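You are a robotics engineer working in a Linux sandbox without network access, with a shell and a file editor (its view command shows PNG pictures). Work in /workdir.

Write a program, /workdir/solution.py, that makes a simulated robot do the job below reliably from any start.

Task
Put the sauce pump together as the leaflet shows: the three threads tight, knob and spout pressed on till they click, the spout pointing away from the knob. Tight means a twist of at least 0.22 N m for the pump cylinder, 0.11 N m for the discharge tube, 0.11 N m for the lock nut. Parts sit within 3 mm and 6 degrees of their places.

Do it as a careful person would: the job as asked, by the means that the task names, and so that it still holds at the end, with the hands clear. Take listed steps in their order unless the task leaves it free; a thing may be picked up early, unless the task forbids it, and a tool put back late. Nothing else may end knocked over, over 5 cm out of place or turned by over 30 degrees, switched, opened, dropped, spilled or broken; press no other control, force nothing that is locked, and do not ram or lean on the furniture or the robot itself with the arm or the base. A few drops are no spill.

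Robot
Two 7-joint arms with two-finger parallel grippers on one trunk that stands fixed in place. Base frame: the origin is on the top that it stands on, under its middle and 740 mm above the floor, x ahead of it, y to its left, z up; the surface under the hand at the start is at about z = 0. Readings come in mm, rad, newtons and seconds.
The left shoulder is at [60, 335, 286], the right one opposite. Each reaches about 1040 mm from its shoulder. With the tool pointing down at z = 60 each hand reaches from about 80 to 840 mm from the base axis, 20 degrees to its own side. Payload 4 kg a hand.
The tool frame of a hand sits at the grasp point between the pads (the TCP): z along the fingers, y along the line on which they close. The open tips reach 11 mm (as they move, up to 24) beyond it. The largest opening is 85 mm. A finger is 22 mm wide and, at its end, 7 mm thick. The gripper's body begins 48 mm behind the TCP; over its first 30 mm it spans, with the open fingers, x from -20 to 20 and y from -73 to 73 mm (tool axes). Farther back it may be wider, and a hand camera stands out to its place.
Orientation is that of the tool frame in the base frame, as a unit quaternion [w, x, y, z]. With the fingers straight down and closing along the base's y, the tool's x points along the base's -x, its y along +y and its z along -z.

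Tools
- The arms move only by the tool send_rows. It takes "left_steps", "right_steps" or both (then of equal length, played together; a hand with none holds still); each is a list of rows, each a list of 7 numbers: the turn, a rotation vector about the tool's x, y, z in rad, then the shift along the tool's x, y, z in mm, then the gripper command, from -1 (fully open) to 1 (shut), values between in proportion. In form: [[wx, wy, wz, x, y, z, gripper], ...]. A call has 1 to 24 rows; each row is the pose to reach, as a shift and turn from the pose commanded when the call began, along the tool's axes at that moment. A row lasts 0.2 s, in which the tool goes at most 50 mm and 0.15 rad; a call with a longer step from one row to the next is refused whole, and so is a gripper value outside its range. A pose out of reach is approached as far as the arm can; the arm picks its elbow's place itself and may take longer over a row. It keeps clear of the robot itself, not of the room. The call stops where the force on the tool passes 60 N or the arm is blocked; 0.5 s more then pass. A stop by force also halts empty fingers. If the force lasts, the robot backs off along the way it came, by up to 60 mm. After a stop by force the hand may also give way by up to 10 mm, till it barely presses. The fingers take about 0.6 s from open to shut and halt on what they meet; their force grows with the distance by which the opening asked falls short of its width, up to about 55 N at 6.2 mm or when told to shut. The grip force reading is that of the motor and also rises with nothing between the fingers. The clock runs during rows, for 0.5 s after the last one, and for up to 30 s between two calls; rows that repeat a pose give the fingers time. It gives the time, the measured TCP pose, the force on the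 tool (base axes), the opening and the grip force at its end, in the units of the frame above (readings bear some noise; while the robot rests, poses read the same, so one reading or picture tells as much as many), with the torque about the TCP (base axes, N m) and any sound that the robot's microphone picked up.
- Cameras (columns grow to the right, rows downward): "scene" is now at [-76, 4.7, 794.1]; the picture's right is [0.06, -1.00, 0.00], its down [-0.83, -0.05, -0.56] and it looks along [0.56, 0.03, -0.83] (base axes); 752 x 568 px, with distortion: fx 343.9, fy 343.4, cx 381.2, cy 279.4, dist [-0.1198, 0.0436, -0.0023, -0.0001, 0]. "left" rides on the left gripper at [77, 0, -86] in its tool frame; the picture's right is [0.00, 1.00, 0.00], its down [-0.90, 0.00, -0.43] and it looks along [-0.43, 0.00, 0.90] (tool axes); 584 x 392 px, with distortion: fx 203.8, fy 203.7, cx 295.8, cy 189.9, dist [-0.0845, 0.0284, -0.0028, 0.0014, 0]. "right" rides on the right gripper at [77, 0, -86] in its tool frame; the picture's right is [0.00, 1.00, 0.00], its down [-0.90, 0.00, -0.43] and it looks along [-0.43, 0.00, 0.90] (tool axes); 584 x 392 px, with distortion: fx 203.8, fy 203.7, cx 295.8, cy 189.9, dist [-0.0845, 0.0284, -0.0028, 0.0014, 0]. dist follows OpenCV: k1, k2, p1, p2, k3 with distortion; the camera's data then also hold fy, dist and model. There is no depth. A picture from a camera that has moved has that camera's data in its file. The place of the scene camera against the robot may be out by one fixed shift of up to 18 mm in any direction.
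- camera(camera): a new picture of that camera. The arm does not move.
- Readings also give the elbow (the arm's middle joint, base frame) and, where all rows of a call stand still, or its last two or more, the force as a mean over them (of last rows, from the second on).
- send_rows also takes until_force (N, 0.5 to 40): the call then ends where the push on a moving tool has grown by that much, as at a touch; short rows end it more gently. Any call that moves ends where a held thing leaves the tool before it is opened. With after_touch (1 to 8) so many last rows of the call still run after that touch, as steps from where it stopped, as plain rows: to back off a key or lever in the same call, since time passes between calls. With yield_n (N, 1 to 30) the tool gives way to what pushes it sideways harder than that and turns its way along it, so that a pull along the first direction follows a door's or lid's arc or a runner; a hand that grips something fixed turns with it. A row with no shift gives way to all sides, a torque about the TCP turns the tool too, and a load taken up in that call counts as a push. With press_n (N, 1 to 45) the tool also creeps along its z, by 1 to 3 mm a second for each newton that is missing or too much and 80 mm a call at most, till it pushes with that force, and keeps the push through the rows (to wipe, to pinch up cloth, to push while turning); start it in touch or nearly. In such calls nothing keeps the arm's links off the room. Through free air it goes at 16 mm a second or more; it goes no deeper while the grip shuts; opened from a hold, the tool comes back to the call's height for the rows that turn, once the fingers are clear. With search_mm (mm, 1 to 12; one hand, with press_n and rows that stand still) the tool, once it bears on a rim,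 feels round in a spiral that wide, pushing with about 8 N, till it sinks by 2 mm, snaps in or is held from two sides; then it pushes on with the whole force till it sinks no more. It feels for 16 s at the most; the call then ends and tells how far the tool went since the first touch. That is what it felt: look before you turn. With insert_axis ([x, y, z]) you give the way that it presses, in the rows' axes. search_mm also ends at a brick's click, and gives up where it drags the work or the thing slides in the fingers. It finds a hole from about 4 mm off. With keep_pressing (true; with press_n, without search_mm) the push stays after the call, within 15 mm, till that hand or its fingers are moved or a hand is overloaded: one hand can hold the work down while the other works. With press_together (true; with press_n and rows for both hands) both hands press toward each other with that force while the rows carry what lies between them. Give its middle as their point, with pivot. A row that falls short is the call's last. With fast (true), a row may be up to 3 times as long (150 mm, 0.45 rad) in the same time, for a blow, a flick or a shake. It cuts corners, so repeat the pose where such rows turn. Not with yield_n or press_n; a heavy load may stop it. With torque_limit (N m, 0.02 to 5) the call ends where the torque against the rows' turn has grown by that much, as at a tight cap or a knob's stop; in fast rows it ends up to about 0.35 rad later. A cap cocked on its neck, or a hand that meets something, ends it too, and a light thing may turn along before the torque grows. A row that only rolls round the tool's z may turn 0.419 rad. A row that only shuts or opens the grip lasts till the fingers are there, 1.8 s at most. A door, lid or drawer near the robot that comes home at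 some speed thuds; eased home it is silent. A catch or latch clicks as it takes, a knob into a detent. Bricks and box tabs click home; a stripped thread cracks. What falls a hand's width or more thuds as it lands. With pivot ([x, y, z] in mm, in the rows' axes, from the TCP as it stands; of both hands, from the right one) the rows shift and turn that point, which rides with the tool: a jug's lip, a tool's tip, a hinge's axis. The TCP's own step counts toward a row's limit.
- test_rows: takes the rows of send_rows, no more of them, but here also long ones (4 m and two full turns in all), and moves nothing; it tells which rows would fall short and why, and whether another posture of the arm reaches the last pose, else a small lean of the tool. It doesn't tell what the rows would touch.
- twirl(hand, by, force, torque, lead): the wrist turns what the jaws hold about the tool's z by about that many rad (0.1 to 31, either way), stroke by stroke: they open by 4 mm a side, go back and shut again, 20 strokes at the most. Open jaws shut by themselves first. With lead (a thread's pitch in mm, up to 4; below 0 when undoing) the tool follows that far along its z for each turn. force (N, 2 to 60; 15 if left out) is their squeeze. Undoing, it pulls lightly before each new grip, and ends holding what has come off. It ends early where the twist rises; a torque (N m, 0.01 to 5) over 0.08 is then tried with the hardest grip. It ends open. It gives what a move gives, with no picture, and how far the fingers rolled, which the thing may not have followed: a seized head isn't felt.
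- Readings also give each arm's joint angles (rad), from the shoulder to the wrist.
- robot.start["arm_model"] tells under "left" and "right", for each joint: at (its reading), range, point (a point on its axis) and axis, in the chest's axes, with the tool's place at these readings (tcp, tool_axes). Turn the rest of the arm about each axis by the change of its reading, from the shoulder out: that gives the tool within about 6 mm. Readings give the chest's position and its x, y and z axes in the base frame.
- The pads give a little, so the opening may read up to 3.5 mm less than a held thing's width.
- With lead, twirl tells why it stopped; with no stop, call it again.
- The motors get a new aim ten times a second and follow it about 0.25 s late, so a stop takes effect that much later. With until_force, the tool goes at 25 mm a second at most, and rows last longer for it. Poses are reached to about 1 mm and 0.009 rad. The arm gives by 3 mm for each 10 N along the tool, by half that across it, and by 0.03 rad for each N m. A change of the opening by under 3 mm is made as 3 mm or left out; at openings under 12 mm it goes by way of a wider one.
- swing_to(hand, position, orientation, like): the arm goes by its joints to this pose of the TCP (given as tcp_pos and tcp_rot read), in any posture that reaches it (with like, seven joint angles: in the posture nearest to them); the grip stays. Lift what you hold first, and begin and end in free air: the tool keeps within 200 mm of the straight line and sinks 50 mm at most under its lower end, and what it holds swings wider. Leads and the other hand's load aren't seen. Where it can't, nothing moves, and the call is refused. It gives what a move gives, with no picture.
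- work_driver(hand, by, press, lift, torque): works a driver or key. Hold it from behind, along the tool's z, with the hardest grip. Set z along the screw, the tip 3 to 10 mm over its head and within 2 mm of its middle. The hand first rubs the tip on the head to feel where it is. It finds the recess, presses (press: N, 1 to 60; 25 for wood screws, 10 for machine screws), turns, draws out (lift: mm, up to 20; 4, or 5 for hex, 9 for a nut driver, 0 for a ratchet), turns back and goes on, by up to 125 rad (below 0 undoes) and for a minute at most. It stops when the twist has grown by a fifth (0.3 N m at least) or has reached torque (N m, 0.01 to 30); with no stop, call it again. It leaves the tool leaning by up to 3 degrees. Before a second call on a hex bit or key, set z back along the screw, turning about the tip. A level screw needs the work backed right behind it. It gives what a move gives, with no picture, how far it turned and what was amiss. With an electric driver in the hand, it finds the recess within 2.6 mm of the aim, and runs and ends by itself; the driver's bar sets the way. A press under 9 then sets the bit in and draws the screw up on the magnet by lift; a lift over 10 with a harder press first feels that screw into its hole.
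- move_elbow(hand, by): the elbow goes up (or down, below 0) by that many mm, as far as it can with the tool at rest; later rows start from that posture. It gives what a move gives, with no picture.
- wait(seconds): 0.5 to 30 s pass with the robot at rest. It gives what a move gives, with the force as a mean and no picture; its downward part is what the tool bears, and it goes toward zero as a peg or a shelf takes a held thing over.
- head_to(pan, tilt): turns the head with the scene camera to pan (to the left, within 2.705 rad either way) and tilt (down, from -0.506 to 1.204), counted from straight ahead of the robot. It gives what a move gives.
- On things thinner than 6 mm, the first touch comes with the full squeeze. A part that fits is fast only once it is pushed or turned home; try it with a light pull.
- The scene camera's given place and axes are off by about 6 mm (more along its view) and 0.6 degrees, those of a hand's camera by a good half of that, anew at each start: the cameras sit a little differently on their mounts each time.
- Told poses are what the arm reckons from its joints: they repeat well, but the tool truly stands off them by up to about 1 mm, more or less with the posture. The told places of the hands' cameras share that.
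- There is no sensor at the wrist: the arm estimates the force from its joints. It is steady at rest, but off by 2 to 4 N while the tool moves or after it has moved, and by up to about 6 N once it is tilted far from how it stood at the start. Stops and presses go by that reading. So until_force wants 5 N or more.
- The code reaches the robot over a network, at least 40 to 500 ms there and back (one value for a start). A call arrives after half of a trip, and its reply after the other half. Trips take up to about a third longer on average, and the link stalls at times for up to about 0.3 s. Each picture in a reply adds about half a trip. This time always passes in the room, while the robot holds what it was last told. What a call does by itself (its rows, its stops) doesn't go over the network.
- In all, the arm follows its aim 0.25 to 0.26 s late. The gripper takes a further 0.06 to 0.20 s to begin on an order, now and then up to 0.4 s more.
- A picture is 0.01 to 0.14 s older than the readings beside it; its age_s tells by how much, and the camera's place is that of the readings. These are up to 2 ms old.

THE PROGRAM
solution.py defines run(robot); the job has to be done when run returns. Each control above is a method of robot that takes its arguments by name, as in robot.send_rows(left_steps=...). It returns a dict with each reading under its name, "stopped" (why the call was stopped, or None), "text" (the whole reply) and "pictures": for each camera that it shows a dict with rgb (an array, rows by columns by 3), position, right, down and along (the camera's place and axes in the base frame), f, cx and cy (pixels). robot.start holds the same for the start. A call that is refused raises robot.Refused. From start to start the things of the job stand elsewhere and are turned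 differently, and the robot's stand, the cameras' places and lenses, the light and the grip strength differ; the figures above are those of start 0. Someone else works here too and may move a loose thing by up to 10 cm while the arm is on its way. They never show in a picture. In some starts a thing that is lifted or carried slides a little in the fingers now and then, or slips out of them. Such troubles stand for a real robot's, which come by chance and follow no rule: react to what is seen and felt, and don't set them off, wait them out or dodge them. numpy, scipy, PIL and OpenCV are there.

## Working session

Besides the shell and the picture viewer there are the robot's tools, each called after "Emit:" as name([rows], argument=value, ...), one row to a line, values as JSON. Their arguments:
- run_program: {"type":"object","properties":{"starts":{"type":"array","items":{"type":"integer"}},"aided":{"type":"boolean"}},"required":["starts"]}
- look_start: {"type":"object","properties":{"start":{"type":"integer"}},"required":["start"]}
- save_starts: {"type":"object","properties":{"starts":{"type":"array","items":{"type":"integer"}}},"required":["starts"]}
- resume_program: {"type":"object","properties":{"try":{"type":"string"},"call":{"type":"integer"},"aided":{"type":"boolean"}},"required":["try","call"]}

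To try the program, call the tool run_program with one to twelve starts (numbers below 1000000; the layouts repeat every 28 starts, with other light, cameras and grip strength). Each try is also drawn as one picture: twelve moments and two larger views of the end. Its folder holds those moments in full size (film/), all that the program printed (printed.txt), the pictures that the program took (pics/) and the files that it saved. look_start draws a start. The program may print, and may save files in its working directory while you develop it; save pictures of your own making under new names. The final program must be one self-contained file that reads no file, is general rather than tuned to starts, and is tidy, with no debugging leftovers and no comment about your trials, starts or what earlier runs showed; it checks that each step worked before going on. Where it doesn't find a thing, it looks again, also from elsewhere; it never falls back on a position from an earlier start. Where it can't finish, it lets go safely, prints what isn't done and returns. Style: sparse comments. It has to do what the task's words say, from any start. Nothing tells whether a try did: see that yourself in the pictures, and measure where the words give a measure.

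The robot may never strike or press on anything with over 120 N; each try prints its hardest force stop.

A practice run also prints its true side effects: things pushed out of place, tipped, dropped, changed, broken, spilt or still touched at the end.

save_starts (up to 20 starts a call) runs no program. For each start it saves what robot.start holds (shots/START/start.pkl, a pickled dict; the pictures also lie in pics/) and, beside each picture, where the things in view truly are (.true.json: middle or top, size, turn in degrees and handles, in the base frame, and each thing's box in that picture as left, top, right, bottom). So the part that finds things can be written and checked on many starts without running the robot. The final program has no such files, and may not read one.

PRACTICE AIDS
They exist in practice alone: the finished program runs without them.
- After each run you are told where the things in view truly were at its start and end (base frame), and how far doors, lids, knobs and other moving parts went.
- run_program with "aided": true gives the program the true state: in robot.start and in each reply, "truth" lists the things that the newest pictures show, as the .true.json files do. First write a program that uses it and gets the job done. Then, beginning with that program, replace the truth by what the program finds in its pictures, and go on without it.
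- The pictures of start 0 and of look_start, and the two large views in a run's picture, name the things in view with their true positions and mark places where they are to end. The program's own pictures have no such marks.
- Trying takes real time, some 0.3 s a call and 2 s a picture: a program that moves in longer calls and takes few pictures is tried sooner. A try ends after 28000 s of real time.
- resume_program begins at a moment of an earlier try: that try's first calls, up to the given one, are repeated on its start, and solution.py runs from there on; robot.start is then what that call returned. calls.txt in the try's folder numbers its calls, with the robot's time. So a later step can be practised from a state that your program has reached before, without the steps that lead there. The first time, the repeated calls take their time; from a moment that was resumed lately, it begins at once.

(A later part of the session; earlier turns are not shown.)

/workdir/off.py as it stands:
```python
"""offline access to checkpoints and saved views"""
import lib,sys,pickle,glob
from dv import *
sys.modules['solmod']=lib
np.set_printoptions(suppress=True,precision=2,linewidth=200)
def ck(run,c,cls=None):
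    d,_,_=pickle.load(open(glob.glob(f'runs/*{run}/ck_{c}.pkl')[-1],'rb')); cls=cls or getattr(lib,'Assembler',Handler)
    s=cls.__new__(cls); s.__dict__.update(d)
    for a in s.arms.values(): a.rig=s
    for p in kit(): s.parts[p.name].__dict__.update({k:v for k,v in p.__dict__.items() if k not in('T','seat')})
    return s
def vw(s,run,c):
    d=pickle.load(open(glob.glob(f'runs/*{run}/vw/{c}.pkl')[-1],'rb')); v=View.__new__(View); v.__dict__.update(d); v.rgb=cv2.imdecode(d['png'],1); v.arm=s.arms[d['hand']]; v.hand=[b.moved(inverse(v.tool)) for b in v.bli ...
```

```bash
cd /workdir && wc -l src/*.py exp/*.py mock.py off.py && cat src/k_steps.py
```

```text
    80 src/a_base.py
    77 src/b_kin.py
   111 src/c_collide.py
   238 src/d_arm.py
   118 src/e_shapes.py
   247 src/f_vision.py
   184 src/g_parts.py
   193 src/h_search.py
   209 src/i_bench.py
   250 src/j_handling.py
   416 src/k_steps.py
   166 exp/dev.py
    17 exp/e1.py
    50 exp/e2.py
    28 exp/e3.py
    67 exp/e4.py
    36 exp/explore_lib.py
     9 exp/x1.py
    15 exp/x2.py
     4 exp/x3.py
   101 mock.py
    13 off.py
  2629 total
TURN = 2 * np.pi
BOSS_TOP, PLATE_TOP, CYLINDER_TOP, TUBE_TOP, ROD_TOP = 38.0, 121.0, 116.0, 161.0, 218.5
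NUDGES = 1.1 * np.array([(0, 0, 0), (1, 0, 0), (-1, 0, 0), (0, 1, 0), (0, -1, 0), (2, 0, 0), (-2, 0, 0),
                         (1, 1, 0), (-1, -1, 0), (1, -1, 0), (-1, 1, 0), (3, 0, 0), (-3, 0, 0)])


def rolls(T, angle, step):
    return [T @ roll(a) for a in np.linspace(0, angle, int(abs(angle) / step) + 2)[1:]]


def rolled(before, after):
    return (rotvec((inverse(before) @ after)[:3, :3])[2] + 0.1) % TURN - 0.1


class Assembler(Handler):
    """Mounts the parts. The pump's frame lies under the body's middle, with x toward the small port."""

    def mounted(self):
        return [part for part in self.parts.values() if part.seat is not None]

    def pump(self):
        return sum((part.shape.moved(part.seat) for part in self.mounted()), Shape())

    def place_pump(self, T):
        for part in self.mounted():
            part.T = T @ part.seat

    def clutter(self):
        return [solid for part in self.loose() if part.T is not None for solid in part.solids()]

    def sight_pump(self, views):
        """Measures where the pump stands. Gives how far that is from where it was thought to be."""
        shape, before, clutter = self.pump(), self.body.T, self.clutter()

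        def best(starts):
            T, _ = max((fit(shape, T, views, freedom((4, 4, 0), (0, 0, 0.05)), clutter, tries=200) for T in starts),
                       key=lambda f: f[1])
            return fit(shape, T, views, freedom((1, 1, 0), (0, 0, 0.01)), clutter)

        def around(T):
            return [T] + [T @ motion(np.r_[0, 0, 0, 0, 0, turn], u * EX) for turn in (-0.1, -0.25, 0.12) for u in (BIG_PORT, SMALL_PORT)]

        T, self.support = best(around(before))
        if self.support < 0.48:
            middle = apply(inverse(self.board), before[:3, 3])[:2]
            finds = Search(views, self.board, self.fixtures + clutter, middle - 130, middle + 130).proposals(self.body, 3)
            far, support = best([T] + [F @ roll(turn) for F in finds for turn in (0, np.pi)])
            far, support = best(around(far))
            if support > max(self.support + 0.08, 0.35):
                T, self.support = far, support
        plate = self.parts["bridge plate"]
        if plate.seat is not None:  # it has some play, so it only hides the rest
            shape = sum((p.shape.moved(p.seat) for p in self.mounted() if p is not plate), Shape(solids=plate.solids(plate.seat)))
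            T, _ = fit(shape, T, views, freedom((1.5, 1.5, 0), (0, 0, 0.02)), clutter)
        self.place_pump(T)
        return gap(before, T)[0]

    def hover(self, arm, seat, mouth):
        """Pictures of the held part and the mouth that it is to enter; the last one is taken as the hand will stand."""
        part = arm.part
        aside = -EX * (np.hypot(*part.skin[:, :2].T).max() + 8) if part.round else EY * np.copysign(52, arm.held[1, 0])
        for _ in range(3):
            T = shifted(self.body.T @ seat, UP * (mouth - seat[2, 3]))
            tool = self.tool_for(arm, T)
            views = self.study(arm, shifted(tool, 18 * UP), T[:3, 3], [tool], aside)
            if not views:
                raise Trouble(f"the {arm.name} hand can't get at the pump")
            self.check_grip(arm)
            if self.sight_pump(views) < 8:
                return views
        raise Trouble("the pump's place is uncertain")

    def sight_mouth(self, views, u, mouth):
        """How far the mouth seems off its place; the rod can lean."""
        near = self.pump().around(np.array([u, 0, mouth]), 30.0)
        T, support = fit(near, self.body.T, views, freedom((1.2, 1.2, 0)), self.clutter())
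        return (T[:3, 3] - self.body.T[:3, 3]) * (support > 0.3)

    def probe(self, arm, entry, depth):
        """Lowers the held part gently from just over the entry pose. Gives how far it got below that."""
        stopped = arm.move(arm.aimed_at(shifted(entry, 2.0 * UP)), shift=2.5, until_force=7.0)
        if not stopped:
            arm.settle(shifted(entry, 2.0 * UP), 0.25, 4)
            stopped = arm.move(shifted(arm.aim, -UP * (min(depth, 4.0) + 3.5)), shift=1.2, until_force=5.5)
        if not stopped and depth > 4:
            arm.move(shifted(arm.aim, -UP * (depth - 4)), shift=3.0, until_force=7.0)
        return entry[2, 3] - arm.T[2, 3]

    def feel_in(self, arm, entry, depth, nudges, confirm=None):
        """Tries the entry pose and spots round it till the held part goes in. Else it ends over the entry."""
        level = axes_from(UP, np.cross(entry[:3, 1], UP))
        for nudge in nudges:
            sunk = self.probe(arm, shifted(entry, level @ nudge), depth)
            if sunk > min(depth - 5.5 if confirm else 0.6 * depth, 3.5) and (done := confirm(arm) if confirm else True):
                return done
            if not arm.touched and sunk < 1.0 and depth > 3:
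                arm.held, entry, arm.touched = shifted(arm.held, arm.T[2, :3] * sunk), shifted(entry, -sunk * UP), True
            arm.move(shifted(arm.T, UP * max(entry[2, 3] + 3 - arm.T[2, 3], 3.0)), shift=8.0)
            self.check_grip(arm)
        return False

    def insert(self, arm, seat, mouth, depth, confirm=None):
        """Lowers the held part till its end is `depth` past the mouth, or till it stops well inside."""
        for nudges in (NUDGES[:5], NUDGES, 1.6 * NUDGES):
            views = self.hover(arm, seat, mouth)
            self.measure_held(arm, views)
            off = self.sight_mouth(views, seat[0, 3], mouth)
            entry = shifted(self.tool_for(arm, self.body.T @ seat), UP * (mouth - seat[2, 3]) + off)
            arm.move(shifted(entry, 14 * UP), shift=15.0)
            if done := self.feel_in(arm, entry, depth, nudges, confirm):
                return done
            arm.move(shifted(arm.aim, 17 * UP), shift=8.0)
        raise Trouble(f"the {arm.part.name} would not go into its place")

    def turning_room(self, arm, solids):
        """How far the open hand can roll back and forth."""
        angles = np.arange(0, 6.5, 0.1)
        spheres, room = hand_spheres(min(FULLY_OPEN, arm.gripped + 9)), []
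        for sign in (-1, 1):
            path = np.array([arm.T @ roll(sign * a) for a in angles])
            q, reached = arm.track(path)
            blocked = ~reached
            for space, least in ((clearance(carried(spheres, path), solids), 4.0), (clearance(arm.links(q), solids), 25.0),
                                 (100 * arm.kin.margin(q), 25.0)):
                blocked |= space < min(least, space[0] - 0.5)
            room.append(angles[max(np.argmax(np.r_[blocked, True]) - 1, 0)])
        return room

    def holds_fast(self, arm):
        """Tries the held part with a light pull."""
        arm.move(shifted(arm.T, UP))
        rest, height, force = arm.aim, arm.T[2, 3], arm.force[2]
        arm.move(shifted(rest, 4 * UP), shift=1.5)
        pull = (force - arm.force[2] + 2.5 * (height + 4 - arm.T[2, 3])) / 2
        arm.move(shifted(rest, -UP), shift=1.5)
        return pull > 3.0

    def stroke(self, arm, angle):
        """Turns the held part while pressing the pump onto the board. Tells whether the twist stopped it."""
        return arm.send(rolls(arm.aim, angle, 0.25), torque_limit=0.35, press_n=14.0, keep_pressing=True)

    def ease_off(self, arm):
        arm.move(shifted(arm.aim, UP * max(0.0, arm.force[2]) / 2.8), shift=4.0)

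    def start_thread(self, arm):
        """Gives the part a first turn. Tells by how much, if the thread has taken it."""
        angle = float(np.clip(self.turning_room(arm, self.solids())[1] - 0.1, 0.3, 2.0))
        self.stroke(arm, angle)
        self.ease_off(arm)
        return angle * self.holds_fast(arm)

    def grip_anew(self, arm, place, solids):
        """Opens, rolls back and grips again. Gives the angle that the hand can turn from there."""
        arm.grip(arm.gripped + 9)
        arm.aim = arm.T
        upright = pose(place, axes_from(-UP, arm.T[:3, 0]))
        arm.move(shifted(upright, 3 * UP))
        arm.lift_elbow(40.0)
        back, forth = self.turning_room(arm, solids)
        back = min(back, max(0.0, 5.9 - forth), 3.2)
        arm.send(rolls(arm.aim, -back, 0.4))
        arm.move(arm.aimed_at(upright @ roll(-back)))
        arm.settle(upright @ roll(-back), 0.6, 2)
        arm.grip(0.0)
        if abs(arm.width - arm.gripped) > 3:
            raise Trouble(f"the fingers have lost the {arm.part.name}")
        return back + forth

    def tighten(self, arm, steps, enough):
        """Turns on by small steps. Tells whether the twist, which reads noisily, has surely become enough."""
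        twists = []
        for _ in range(steps):
            arm.send(rolls(arm.aim, 0.045, 0.1), press_n=15.0, keep_pressing=True)
            twists.append(arm.reading("torque")[2])
            if any(np.mean(twists[-n:]) > enough + 0.04 + 0.22 / np.sqrt(n) for n in range(2, len(twists) + 1)):
                return True
        return False

    def screw(self, arm, pitch, turns, needed, turned):
        """Turns the held part down its thread, stroke by stroke, till it is tight."""
        others, idle, stiff = self.solids(), [0.08], False
        top = np.r_[(arm.T @ arm.held)[:2, 3], arm.T[2, 3] + 1]
        room = self.turning_room(arm, others)[1]
        for _ in range(45):
            start, left, tight = arm.T, (turns - turned) * TURN, False
            if left > 0.5 and room > 0.3 and not stiff:
                stiff = self.stroke(arm, min(room - 0.1, left - 0.3, 5.9)) or arm.reading("torque")[2] > 0.33
                idle += [] if stiff else [arm.reading("torque")[2]]
                room, left = room - rolled(start, arm.T), left - rolled(start, arm.T)
            if (stiff or left <= 0.5) and room > 0.8:
                tight = self.tighten(arm, min(int(room / 0.045) - 2, 14 if left > 0.5 else 30), needed + np.median(idle))
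                stiff = False
            turned += rolled(start, arm.T) / TURN
            self.ease_off(arm)
            if tight:
                return
            if turned > turns + 1.5:
                break
            room = self.grip_anew(arm, top - UP * pitch * min(turned, turns), others)
        raise Trouble(f"the {arm.part.name} did not come tight")

    def clicked(self):
        return any(re.search("click|snap", sound) for sound in self.heard)

    def push(self, arm, lowest, limit):
        """Pushes straight down by small steps till something clicks, or to the height or the force given."""
        start = arm.T[:2, 3]
        while arm.T[2, 3] > lowest and arm.force[2] < limit and not self.clicked():
            if arm.move(shifted(arm.aim, np.r_[0.7 * (start - arm.T[:2, 3]), -2.0]), shift=1.0):
                break
        self.ease_off(arm)

    def press_home(self, part):
        """Presses a part down with the finger tips: on the knob's top, or on the shoulder of the spout's socket."""
        opening, height = (0.0, part.height) if part.round else (12.5, 24.0)
        tools = np.array([pose(apply(part.T, UP * (height + finger_reach(opening))), self.body.T[:3, :3] @ rot(UP * turn) @ TOOL_DOWN)
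                          for turn in (SPINS if part.round else (0, np.pi))])
        tools = tools[clearance(carried(hand_spheres(30.0), tools), self.things(part)) > 3]
        costs = np.array([arm.effort(tools, self.solids()) for arm in self.arms.values()])
        if not np.isfinite(costs).any():
            raise Trouble(f"no hand can press the {part.name}")
        hand, k = np.unravel_index(costs.argmin(), costs.shape)
        arm, tool = self.arms[HANDS[hand]], tools[k]
        self.make_way(arm)
        arm.grip(30.0)
        arm.travel(shifted(tool, 50 * UP), self.solids(), [tool])
        arm.move(arm.aimed_at(shifted(tool, 20 * UP)))
        arm.settle(shifted(tool, 20 * UP))
        arm.grip(opening)
        arm.move(shifted(arm.aim, -22 * UP), shift=2.0, until_force=7.0)
        self.push(arm, tool[2, 3] - 4, 53.0)
        arm.move(shifted(arm.T, 4 * UP))
        arm.grip(30.0)
        arm.move(shifted(arm.aim, 45 * UP))
        self.last = arm

    def pick(self, part, u, z):
        """Fetches the part. Gives the arm and the seat on the pump, spun to suit that hand."""
        arm, seat = self.fetch(part, self.body.T @ pose((u, 0, z)))
        return arm, pose((u, 0, z), self.body.T[:3, :3].T @ seat[:3, :3])

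    def take_hold(self, part):
        """Grips a part that is on the pump."""
        off = self.inspect(part)[1]
        part.T = shifted(part.T, UP * max(0.0, off[2, 3] - 1)) @ roll(0.0 if part.round else rotvec(off[:3, :3])[2])
        plan = self.plan(part, part.grasps(True), [(part.T, 0.0)])[1]
        if not plan:
            raise Trouble(f"no hand can take the {part.name}")
        arm, way, part.T, _ = plan
        self.make_way(arm)
        self.close_on(arm, part, way)
        part.seat = None
        return arm

    def release(self, arm, u, z):
        part, self.last = arm.part, arm
        self.let_go(arm)
        part.seat = pose((u, 0, z))
        self.place_pump(self.body.T)

    def inspect(self, part):
        """Looks at a part on the pump. Tells whether it is there, and gives its pose as seen from its seat."""
        top, arm = apply(part.T, UP * part.height), self.last
        self.make_way(arm)
        views = self.study(arm, pose(top + 45 * UP, axes_from(-UP, arm.T[:3, 0])), top, aside=-25 * EX)
        seat, part.seat, part.T = part.seat, None, None
        self.sight_pump(views)
        others, found = self.things(part), []
        for rise in (0.0, 4.0, 9.0, -10.0)[:3 + (part.name == "second collar")]:
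            T, support = fit(part.shape, shifted(self.body.T @ seat, rise * UP), views,
                             freedom((0.6, 0.6, 1.5), (0.02, 0.02, 0.02 if part.round else 0.06)), others, layer=part.layer, tries=150)
            found.append((support / part.usual - 0.01 * max(rise, 0), T))
        likeness, T = max(found, key=lambda f: f[0])
        likeness = max((likeness + tint(part, T, views, others)) / 2, 0.0 if isinstance(part, Ball) else likeness)
        part.seat = seat
        self.place_pump(self.body.T)
        off = inverse(part.T) @ T
        self.likeness = likeness
        return likeness > ALIKE and off[2, 3] > -6, off

    def drop_in(self, part, u, z, mouth, low=None):
        """Lowers a part to its seat, or to `low` where the fingers can go no deeper."""
        if part.seat is None:
            arm, seat = self.pick(part, u, low or z)
            self.insert(arm, seat, mouth, mouth - seat[2, 3] - 1.5 * bool(low))
            self.release(arm, u, z)

    def steer_down(self, part, u, z, mouth, low):
        """Takes a part down the rod, then steers it over the tube (the plate) or into the plate's hole (the bush)."""
        if part.seat is None:
            arm, seat = self.pick(part, u, low)
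            self.insert(arm, seat, ROD_TOP, ROD_TOP - mouth - 9)
        else:
            arm = self.take_hold(part)
            arm.move(shifted(arm.T, UP * max(4.0, self.body.T[2, 3] + mouth + 4 - (arm.T @ arm.held)[2, 3])), shift=4.0)
        T = arm.T @ arm.held
        place = np.r_[T[:2, 3], self.body.T[2, 3] + mouth]
        if part.round:
            plate = self.parts["bridge plate"]
            seen, _ = fit(plate.shape, plate.T, [arm.picture()], freedom((1, 1, 0), (0, 0, 0.015)), self.things(plate))
            place = apply(seen, (u, 0, plate.height))
        entered = self.feel_in(arm, self.tool_for(arm, pose(place, T[:3, :3])), mouth - low, NUDGES)
        self.release(arm, u, z)
        if not entered:
            raise Trouble(f"the {part.name} would not go down to its seat")

    def screw_on(self, part, u, z, mouth, pitch, turns, needed):
        if part.seat is None:
            arm, seat = self.pick(part, u, z + pitch * turns)
            turned = self.insert(arm, seat, mouth, mouth - seat[2, 3] + 1, self.start_thread) / TURN
        else:
            arm, turned = self.take_hold(part), 0.0
        try:
            self.screw(arm, pitch, turns, needed, turned)
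        finally:
            self.release(arm, u, z)

    def press_on(self, part, u, z, mouth):
        if part.seat is None:
            arm, seat = self.pick(part, u, z)
            self.heard.clear()
            self.insert(arm, seat, mouth, 6.0)
            self.push(arm, self.tool_for(arm, self.body.T @ seat)[2, 3] - 3, 26.0)
            self.release(arm, u, z)
        if not self.clicked():
            self.check(part)
            self.press_home(part)
        if not self.clicked():
            print(f"no click was heard from the {part.name}, though it was pressed as hard as it may be")

    def steps(self):
        """The leaflet's steps: part, means, place along the pump, height of the seat, and what the means needs."""
        return [("white ball", self.drop_in, BIG_PORT, 26.0, BOSS_TOP, 35.5),
                ("blue ball", self.drop_in, SMALL_PORT, 26.0, BOSS_TOP, 35.5),
                ("seal", self.drop_in, BIG_PORT, 26.0, BOSS_TOP, 31.5),
                ("cylinder", self.screw_on, BIG_PORT, 31.0, BOSS_TOP, 2.0, 3, 0.22),
                ("discharge tube", self.screw_on, SMALL_PORT, 26.0, BOSS_TOP, 2.0, 3, 0.11),
                ("plunger", self.drop_in, BIG_PORT, 50.0, CYLINDER_TOP),
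                ("bridge plate", self.steer_down, 0.0, 116.0, TUBE_TOP, 116.0),
                ("lock nut", self.screw_on, SMALL_PORT, 121.0, TUBE_TOP, 1.5, 6, 0.11),
                ("guide bush", self.steer_down, BIG_PORT, 116.0, PLATE_TOP, 118.5),
                ("first collar", self.drop_in, BIG_PORT, 131.0, ROD_TOP, 153.0),
                ("second collar", self.drop_in, BIG_PORT, 141.0, ROD_TOP, 153.0),
                ("spring", self.drop_in, BIG_PORT, 151.0, ROD_TOP, 153.0),
                ("washer", self.drop_in, BIG_PORT, 201.0, ROD_TOP, 204.0),
                ("knob", self.press_on, BIG_PORT, 208.5, ROD_TOP),
                ("spout", self.press_on, SMALL_PORT, 143.0, TUBE_TOP)]

    def check(self, part):
        """Makes sure that a part let go on the pump is there and has not fallen elsewhere. Gives its pose from its seat."""
        there, off = self.inspect(part)
        if not there:
            near, part.seat, part.T = part.centre * (1, 1, 0), None, None
            self.locate(part, near)
            raise Trouble(f"the {part.name} is not on the pump")
        return off

    def look_for_dropped(self, arm, u, z):
        part = arm.part
        near = apply(arm.T @ arm.held, part.middle) * (1, 1, 0)
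        if norm(near[:2] - apply(self.body.T, (u, 0, 0))[:2]) < 30:
            self.release(arm, u, z)
            self.heard.clear()
            self.check(part)
        else:
            self.let_go(arm)
            part.T = None
            self.locate(part, near)

    def carry_out(self, name, step, u, z, *how):
        part, trouble = self.parts[name], None
        for _ in range(8):
            try:
                for arm in self.arms.values():
                    if arm.part and isinstance(trouble, Dropped):
                        self.look_for_dropped(arm, u, z)
                    elif arm.part:
                        self.set_aside(arm)
                if isinstance(trouble, Missing) and part.name in self.released:
                    print(f"the {name} is hard to see on the pump, but lies nowhere else")
                    part.seat = pose((u, 0, z))
                    return self.place_pump(self.body.T)
                if trouble and not isinstance(trouble, Dropped) and part.seat is None and part.T is not None:
                    self.look_again(part)
                return step(part, u, z, *how)
            except (Trouble, Dropped, self.robot.Refused) as raised:
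                trouble = raised
                print(f"{name}: {trouble}")
        raise Trouble(f"the {name} could not be mounted")

    def stand_clear(self):
        for arm in self.arms.values():
            try:
                if arm.part:
                    self.set_aside(arm)
            except (Trouble, Dropped, self.robot.Refused):
                self.let_go(arm)
            try:
                arm.travel(PARKING[arm.name], self.solids())
            except (Trouble, self.robot.Refused) as trouble:
                print(trouble)


def run(robot):
    bench = Assembler(robot)
    steps = bench.steps()
    try:
        bench.get_bearings()
        while steps:
            bench.carry_out(*steps[0])
            steps.pop(0)
        print("The pump is put together.")
    except (Trouble, robot.Refused, ValueError, IndexError) as trouble:
        print(f"Stopped: {trouble}. Not done: {', '.join(step[0] for step in steps)}.")
    if bench.fixtures:
        bench.stand_clear()
```

```bash
cd /workdir && cat src/j_handling.py
```

```text
SLACK, LIFT, DROP = 12.0, 30.0, 4.0
DEPTH_TRUST = 0.5  # a single camera tells distance poorly


class Handler(Bench):
    """Picks parts up, turns them the right way up and puts them down."""

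    def chances(self, arm, part, T, ways):
        """For the part at T, per way of holding it: the cost and the part's pose, spun about its axis if it is round."""
        top = np.arctan2(T[2, 1], T[2, 0]) if abs(T[2, 2]) < 0.98 else 0.0
        spins = np.array([T @ roll(top + a) for a in part.spins] if part.round else [T])
        tools = spins[None] @ np.array([way[0] for way in ways])[:, None]
        costs = np.where((tools[..., 2, 2] < 0.03) & (np.abs(tools[..., 2, 1]) < 0.75), 0.0, np.inf)
        costs += 1.5 * np.abs(tools[..., 2, 1]) + 0.8 * (1 + tools[..., 2, 2]) ** 2
        things, own, widths = self.things(part), part.solids(T), np.array([way[1] for way in ways])
        for width in set(widths):
            shut, wide = hand_spheres(width), hand_spheres(min(FULLY_OPEN, width + SLACK))
            for spheres, back, up, solids, least in (
                    (shut, 0, 0, self.surfaces(), 1.0), (shut, 0, 0, own, -0.6), (shut, 0, 0, things, 1.0),
                    (wide, 0, 0, self.surfaces(), 1.0), (wide, 0, 0, things, 1.0), (wide, 25, 0, things + own, 2.0),
                    (wide, 50, 0, things + own, 3.0), (shut, 0, 15, things, 1.5), (shut, 0, LIFT, things, 3.0)):
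                live = np.isfinite(costs) & (widths == width)[:, None]
                room = clearance(carried(spheres, pose(up * UP) @ tools[live] @ pose((0, 0, -back))), solids, 8.0)
                costs[live] += np.where(room < least, np.inf, 0.2 * (8 - room) * (solids is things))
        live = np.isfinite(costs)
        costs[live] += np.maximum(*(arm.effort(tools[live] @ pose((0, 0, -back)), self.solids(part)) for back in (0, 50)))
        return costs.min(axis=1), spins[costs.argmin(axis=1)]

    def plan(self, part, ways, places):
        """The cheapest arm, way, pose of the part now and pose at one of the (pose, cost) places; None if there is none."""
        best = (np.inf, None)
        for arm, now in [(arm, T) for arm in self.arms.values() for T in part.same_poses(part.T)]:
            first, starts = self.chances(arm, part, now, ways)
            first += [way[2] + 2.0 * self.failures.get((part.name, arm.name, way[0].tobytes()), 0) for way in ways]
            first += 0.5 * (gap(arm.T, PARKING[arm.name])[0] < 30)
            for T, extra in places:
                usable = np.flatnonzero(first + extra < best[0])
                if len(usable):
                    second, ends = self.chances(arm, part, T, [ways[k] for k in usable])
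                    total = first[usable] + second + extra
                    k = total.argmin()
                    if total[k] < best[0]:
                        best = (total[k], (arm, ways[usable[k]], starts[usable[k]], ends[k]))
        return best

    def free_spots(self, part, count=3):
        """Places on the board with the most room round them."""
        grid = np.array([(u, v, BOARD_TOP) for u in range(-240, 241, 12) for v in range(-150, 61, 12)], float)
        points = apply(self.board, grid)
        room = np.full(len(grid), 75.0)
        for solid in self.things(part):
            tall = max(solid.T[2, 3] + solid.half[-1] - 40, 0)
            room = np.minimum(room, solid.distance(points + 3 * UP) - min(0.25 * tall, 30))
        worth, spots = room - 0.04 * np.abs(grid[:, 0] - 40) + 0.05 * grid[:, 1], []
        for _ in range(count):
            k = worth.argmax()
            spots.append((points[k], (75 - room[k]) / 30))
            worth[np.linalg.norm(points - points[k], axis=1) < 70] = -np.inf
        return spots

    def put_down_places(self, part, rests, turns):
        places = [(resting(part, rot(UP * turn) @ rest, spot + DROP * UP), cost)
                  for spot, cost in self.free_spots(part) for rest in rests for turn in turns]
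        room = clearance(carried(np.pad(part.skin, ((0, 0), (0, 1))), np.array([T for T, _ in places])), self.things(part))
        return [place for place, space in zip(places, room) if space > 6]

    def next_move(self, part, seat):
        """How to take the part: to its seat if that can be done well, else to a spot where it rests better."""
        direct = self.plan(part, part.grasps(True), [(seat, 0.0)])
        if direct[0] < 7.0:
            return direct[1], True
        ways = part.grasps(False)
        for rests, turns in part.layings():
            places = self.put_down_places(part, rests, turns)
            if not part.round or abs(rests[0][2, 2]) < 0.4:
                places = [(T, cost + self.cost_after(part, self.fallen(part, T), seat)) for T, cost in places]
            cost, plan = self.plan(part, ways, places)
            if plan and (direct[1] is None or (cost < direct[0] + 4 and not self.moved.get(part.name))):
                return plan, False
        if direct[1] is None:
            raise Trouble(f"no hand can take the {part.name}")
        return direct[1], True

    def cost_after(self, part, T, seat):
        """What the next move would cost with the part put down at T."""
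        before, part.T = part.T, T
        if part.round:
            cost = self.plan(part, part.grasps(False), self.put_down_places(part, part.rests()[:1], [0.0])[:1])[0]
        else:
            cost = self.plan(part, part.grasps(True), [(seat, 0.0)])[0]
        part.T = before
        return cost

    def fallen(self, part, T):
        """How the part comes to rest when it is let go at T, just over the board."""
        axes = axes_from(UP, T[:3, 0]) if part.round and T[2, 2] > 0.7 else T[:3, :3]
        return resting(part, axes, np.r_[apply(T, part.middle)[:2], self.board[2, 3] + BOARD_TOP])

    def levelled(self, part):
        """The part's pose, set level on what bears it if it plainly stands there."""
        if part.T[2, 2] < 0.95:
            return part.T
        T = pose(axes=axes_from(UP, part.T[:3, 0]))
        T = shifted(T, part.centre - apply(T, part.middle))
        at_home = part.home is not None and norm(T[:3, 3] - (self.board @ part.home)[:3, 3]) < 4
        space = T[2, 3] - (self.board @ part.home)[2, 3] if at_home else hover(part, T, self.board)
        foot = apply(inverse(self.board) @ T, part.skin[part.skin[:, 2] < 1])
        borne = (np.abs(foot[:, :2] - BOARD_MIDDLE) < BOARD_HALF).all(axis=1).mean()
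        plain = part.T[2, 2] > 0.995 or (part.size < 25 and borne in (0, 1))
        return shifted(T, -space * UP) if plain and abs(space) < 2.5 else part.T

    def examine(self, part, views):
        """Measures a loose part in close views. Tells whether all is still much as it was thought to be."""
        before, others = part.T, self.things(part)
        found = settle_on(part, before, views, others, 3.0, self.board)
        if (part.size < 25 and part.home is None) or found[1] < 0.7:
            found = try_rests(part, found, views, others, self.board)
        if found[1] < 0.8:
            found = polish(part, found, views, others, 12, self.board)
        gone, centre = self.recheck(views, part), part.centre
        part.T = settle_on(part, found[0], views, others, 1.0, self.board)[0] if found[1] > ALIKE - 0.13 else None
        if part.T is None:
            self.mistaken.append((part, centre))
            gone.append(centre)
        for point in gone[-1:]:
            self.search_around(views, point)
        self.locate(part, centre)
        part.T = self.levelled(part)
        if part.round:
            part.T = part.T @ pose(axes=axes_from(UP, part.T[:3, :3].T @ before[:3, 0]))
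        far, turned = gap(before @ pose(part.middle), part.T @ pose(part.middle))
        return not gone and far < 5 and turned < 0.15

    def take(self, arm, part, way):
        """Grips the part and lifts it. Tells whether it did, or found things changed first."""
        grip, width, _ = way
        self.make_way(arm)
        arm.grip(FULLY_OPEN if width > 40 else 70.0)
        tool = part.T @ grip
        views = self.study(arm, tool @ pose((0, 0, -50)), part.centre, [tool, shifted(tool, LIFT * UP)])
        if not views:
            raise Trouble(f"the {arm.name} hand can't get at the {part.name}")
        if not self.examine(part, views):
            return False
        self.close_on(arm, part, way)
        arm.move(shifted(arm.aim, LIFT * UP), shift=8.0)
        self.check_grip(arm)
        return True

    def off_ground(self, tool, width):
        """The tool's pose, raised if the fingers would touch the board or the table."""
        return shifted(tool, UP * max(0.0, 1.2 - clearance(carried(hand_spheres(width), tool[None]), self.surfaces())[0]))

    def close_on(self, arm, part, way):
        grip, width, _ = way
        tool = self.off_ground(part.T @ grip, width)
        arm.opening = min(FULLY_OPEN, width + SLACK)
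        arm.travel(tool @ pose((0, 0, -45)), self.solids(), [tool, shifted(tool, LIFT * UP)])
        if arm.move(tool, shift=8.0, until_force=12.0):
            arm.move(tool @ pose((0, 0, -50)))
            raise Trouble(f"the fingers met something at the {part.name}")
        arm.settle(tool, 0.6, 2)
        arm.grip(max(0.0, width - part.squeeze))
        held = inverse(arm.T) @ part.T
        held[1, 3] -= apply(held @ grip, UP * (finger_reach(width) - 5))[1]
        arm.part, arm.held, arm.gripped, arm.touched, part.T = part, held, arm.width, False, None
        if not -5.0 < arm.width - width < 2.5 or (width > part.squeeze + 1 and arm.width < width - part.squeeze - 0.5):
            self.let_go(arm)
            raise Trouble(f"the fingers missed the {part.name}")

    def check_grip(self, arm):
        if arm.width < arm.gripped - 1.5:
            raise Dropped(f"the {arm.part.name} slipped from the fingers")

    def let_go(self, arm):
        """Opens the hand and draws it back."""
        part = arm.part
        part.T, arm.part = arm.T @ arm.held, None
        arm.grip(min(FULLY_OPEN, arm.gripped + SLACK + 2))
        arm.aim = arm.T
        arm.move(arm.aim @ pose((0, 0, -50)), shift=15.0)

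    def measure_held(self, arm, views):
        """Finds how the part sits between the fingers. It may have slid downward."""
        part, views = arm.part, [view.in_hand() for view in views]
        pivot = apply(inverse(arm.held), (0, 0, finger_reach(arm.width) - 7))
        down = axes_from(-arm.T[2, :3] * (1, 0, 1))
        turns = np.array([0.01, 0.03, 0.01]) * (not isinstance(part, Ball))
        spin = freedom(0, (0, 0, 0.04 * isinstance(part, Spout)), arm.held[:3, :3])
        free = np.hstack([freedom((0.9, 0.9, 0.15), axes=down), freedom(0, turns), spin])
        T, support = fit(part.shape, arm.held, views, free, pivot=pivot, layer=part.layer)
        deeper = (T[:3, 3] - arm.held[:3, 3]) @ down[:, 0]
        found = (shifted(T, -(1 - DEPTH_TRUST) * deeper * down[:, 0]), support)
        for slid in (3.0, 8.0):
            free = np.hstack([freedom((0.25, 0.8, 3.0), axes=down), freedom(0, turns * (1, 2, 1))])
            T, support = fit(part.shape, shifted(arm.held, slid * down[:, 2]), views, free, pivot=pivot, layer=part.layer)
            if support > found[1] + 0.04 and (apply(T, part.middle) - apply(arm.held, part.middle)) @ down[:, 2] > 1.5:
                found, arm.touched = (T, support), False
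        arm.held = found[0]
        return found[1]

    def tool_for(self, arm, T):
        """The tool's pose that brings the held part to T; a round part may be spun about its axis."""
        return T @ inverse(arm.held)

    def put_down(self, arm, T):
        part, tool = arm.part, self.tool_for(arm, T)
        arm.travel(shifted(tool, LIFT * UP), self.solids(), [tool, tool @ pose((0, 0, -50))])
        self.check_grip(arm)
        self.measure_held(arm, [arm.picture()])
        tool = self.off_ground(self.tool_for(arm, shifted(T, -(DROP + 0.3) * UP)), arm.gripped)
        arm.move(shifted(tool, 6 * UP), shift=10.0)
        arm.move(arm.aimed_at(tool), shift=1.6, until_force=8.0)
        self.let_go(arm)
        part.T = self.fallen(part, T)
        self.moved[part.name] = True

    def fetch(self, part, seat):
        """Gets the part into a hand that can mount it. Gives the arm, and the seat's pose spun to suit that hand."""
        for _ in range(8):
            self.locate(part)
            (arm, way, part.T, end), final = self.next_move(part, seat)
            key = (part.name, arm.name, way[0].tobytes())
            self.failures[key] = self.failures.get(key, 0) + 1
            taken = self.take(arm, part, way)
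            self.failures[key] -= 1
            if taken and final:
                return arm, end
            if taken:
                self.put_down(arm, end)
        raise Trouble(f"the {part.name} could not be brought into the hand")

    def set_aside(self, arm):
        """Puts the held part down at a free spot, lying or standing as it is held."""
        part = arm.part
        now = (arm.T @ arm.held)[:3, :3]
        rests = [axes_from(rest[:, 2], now[:, 0]) if part.round and abs(rest[2, 2]) > 0.99 else rest for rest in part.rests()]
        places = [(T @ roll(spin), cost) for T, cost in self.put_down_places(part, rests, SPINS[::2])
                  for spin in (SPINS[::4] if part.round and abs(T[2, 2]) < 0.99 else (0,))]
        tools = np.array([self.tool_for(arm, T) for T, _ in places])
        costs = arm.effort(tools, self.solids()) + [cost + gap(arm.T, T)[1] for (_, cost), T in zip(places, tools)]
        costs[clearance(carried(hand_spheres(min(FULLY_OPEN, arm.gripped + SLACK + 2)), tools), self.solids()) < 1] = np.inf
        if not np.isfinite(costs.min()):
            raise Trouble(f"there is no room to put the {part.name} down")
        self.put_down(arm, places[costs.argmin()][0])

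    def look_again(self, part):
        """Finds a loose part anew, from above."""
        near, part.T = part.centre * (1, 1, 0), None
        self.locate(part, near)
```

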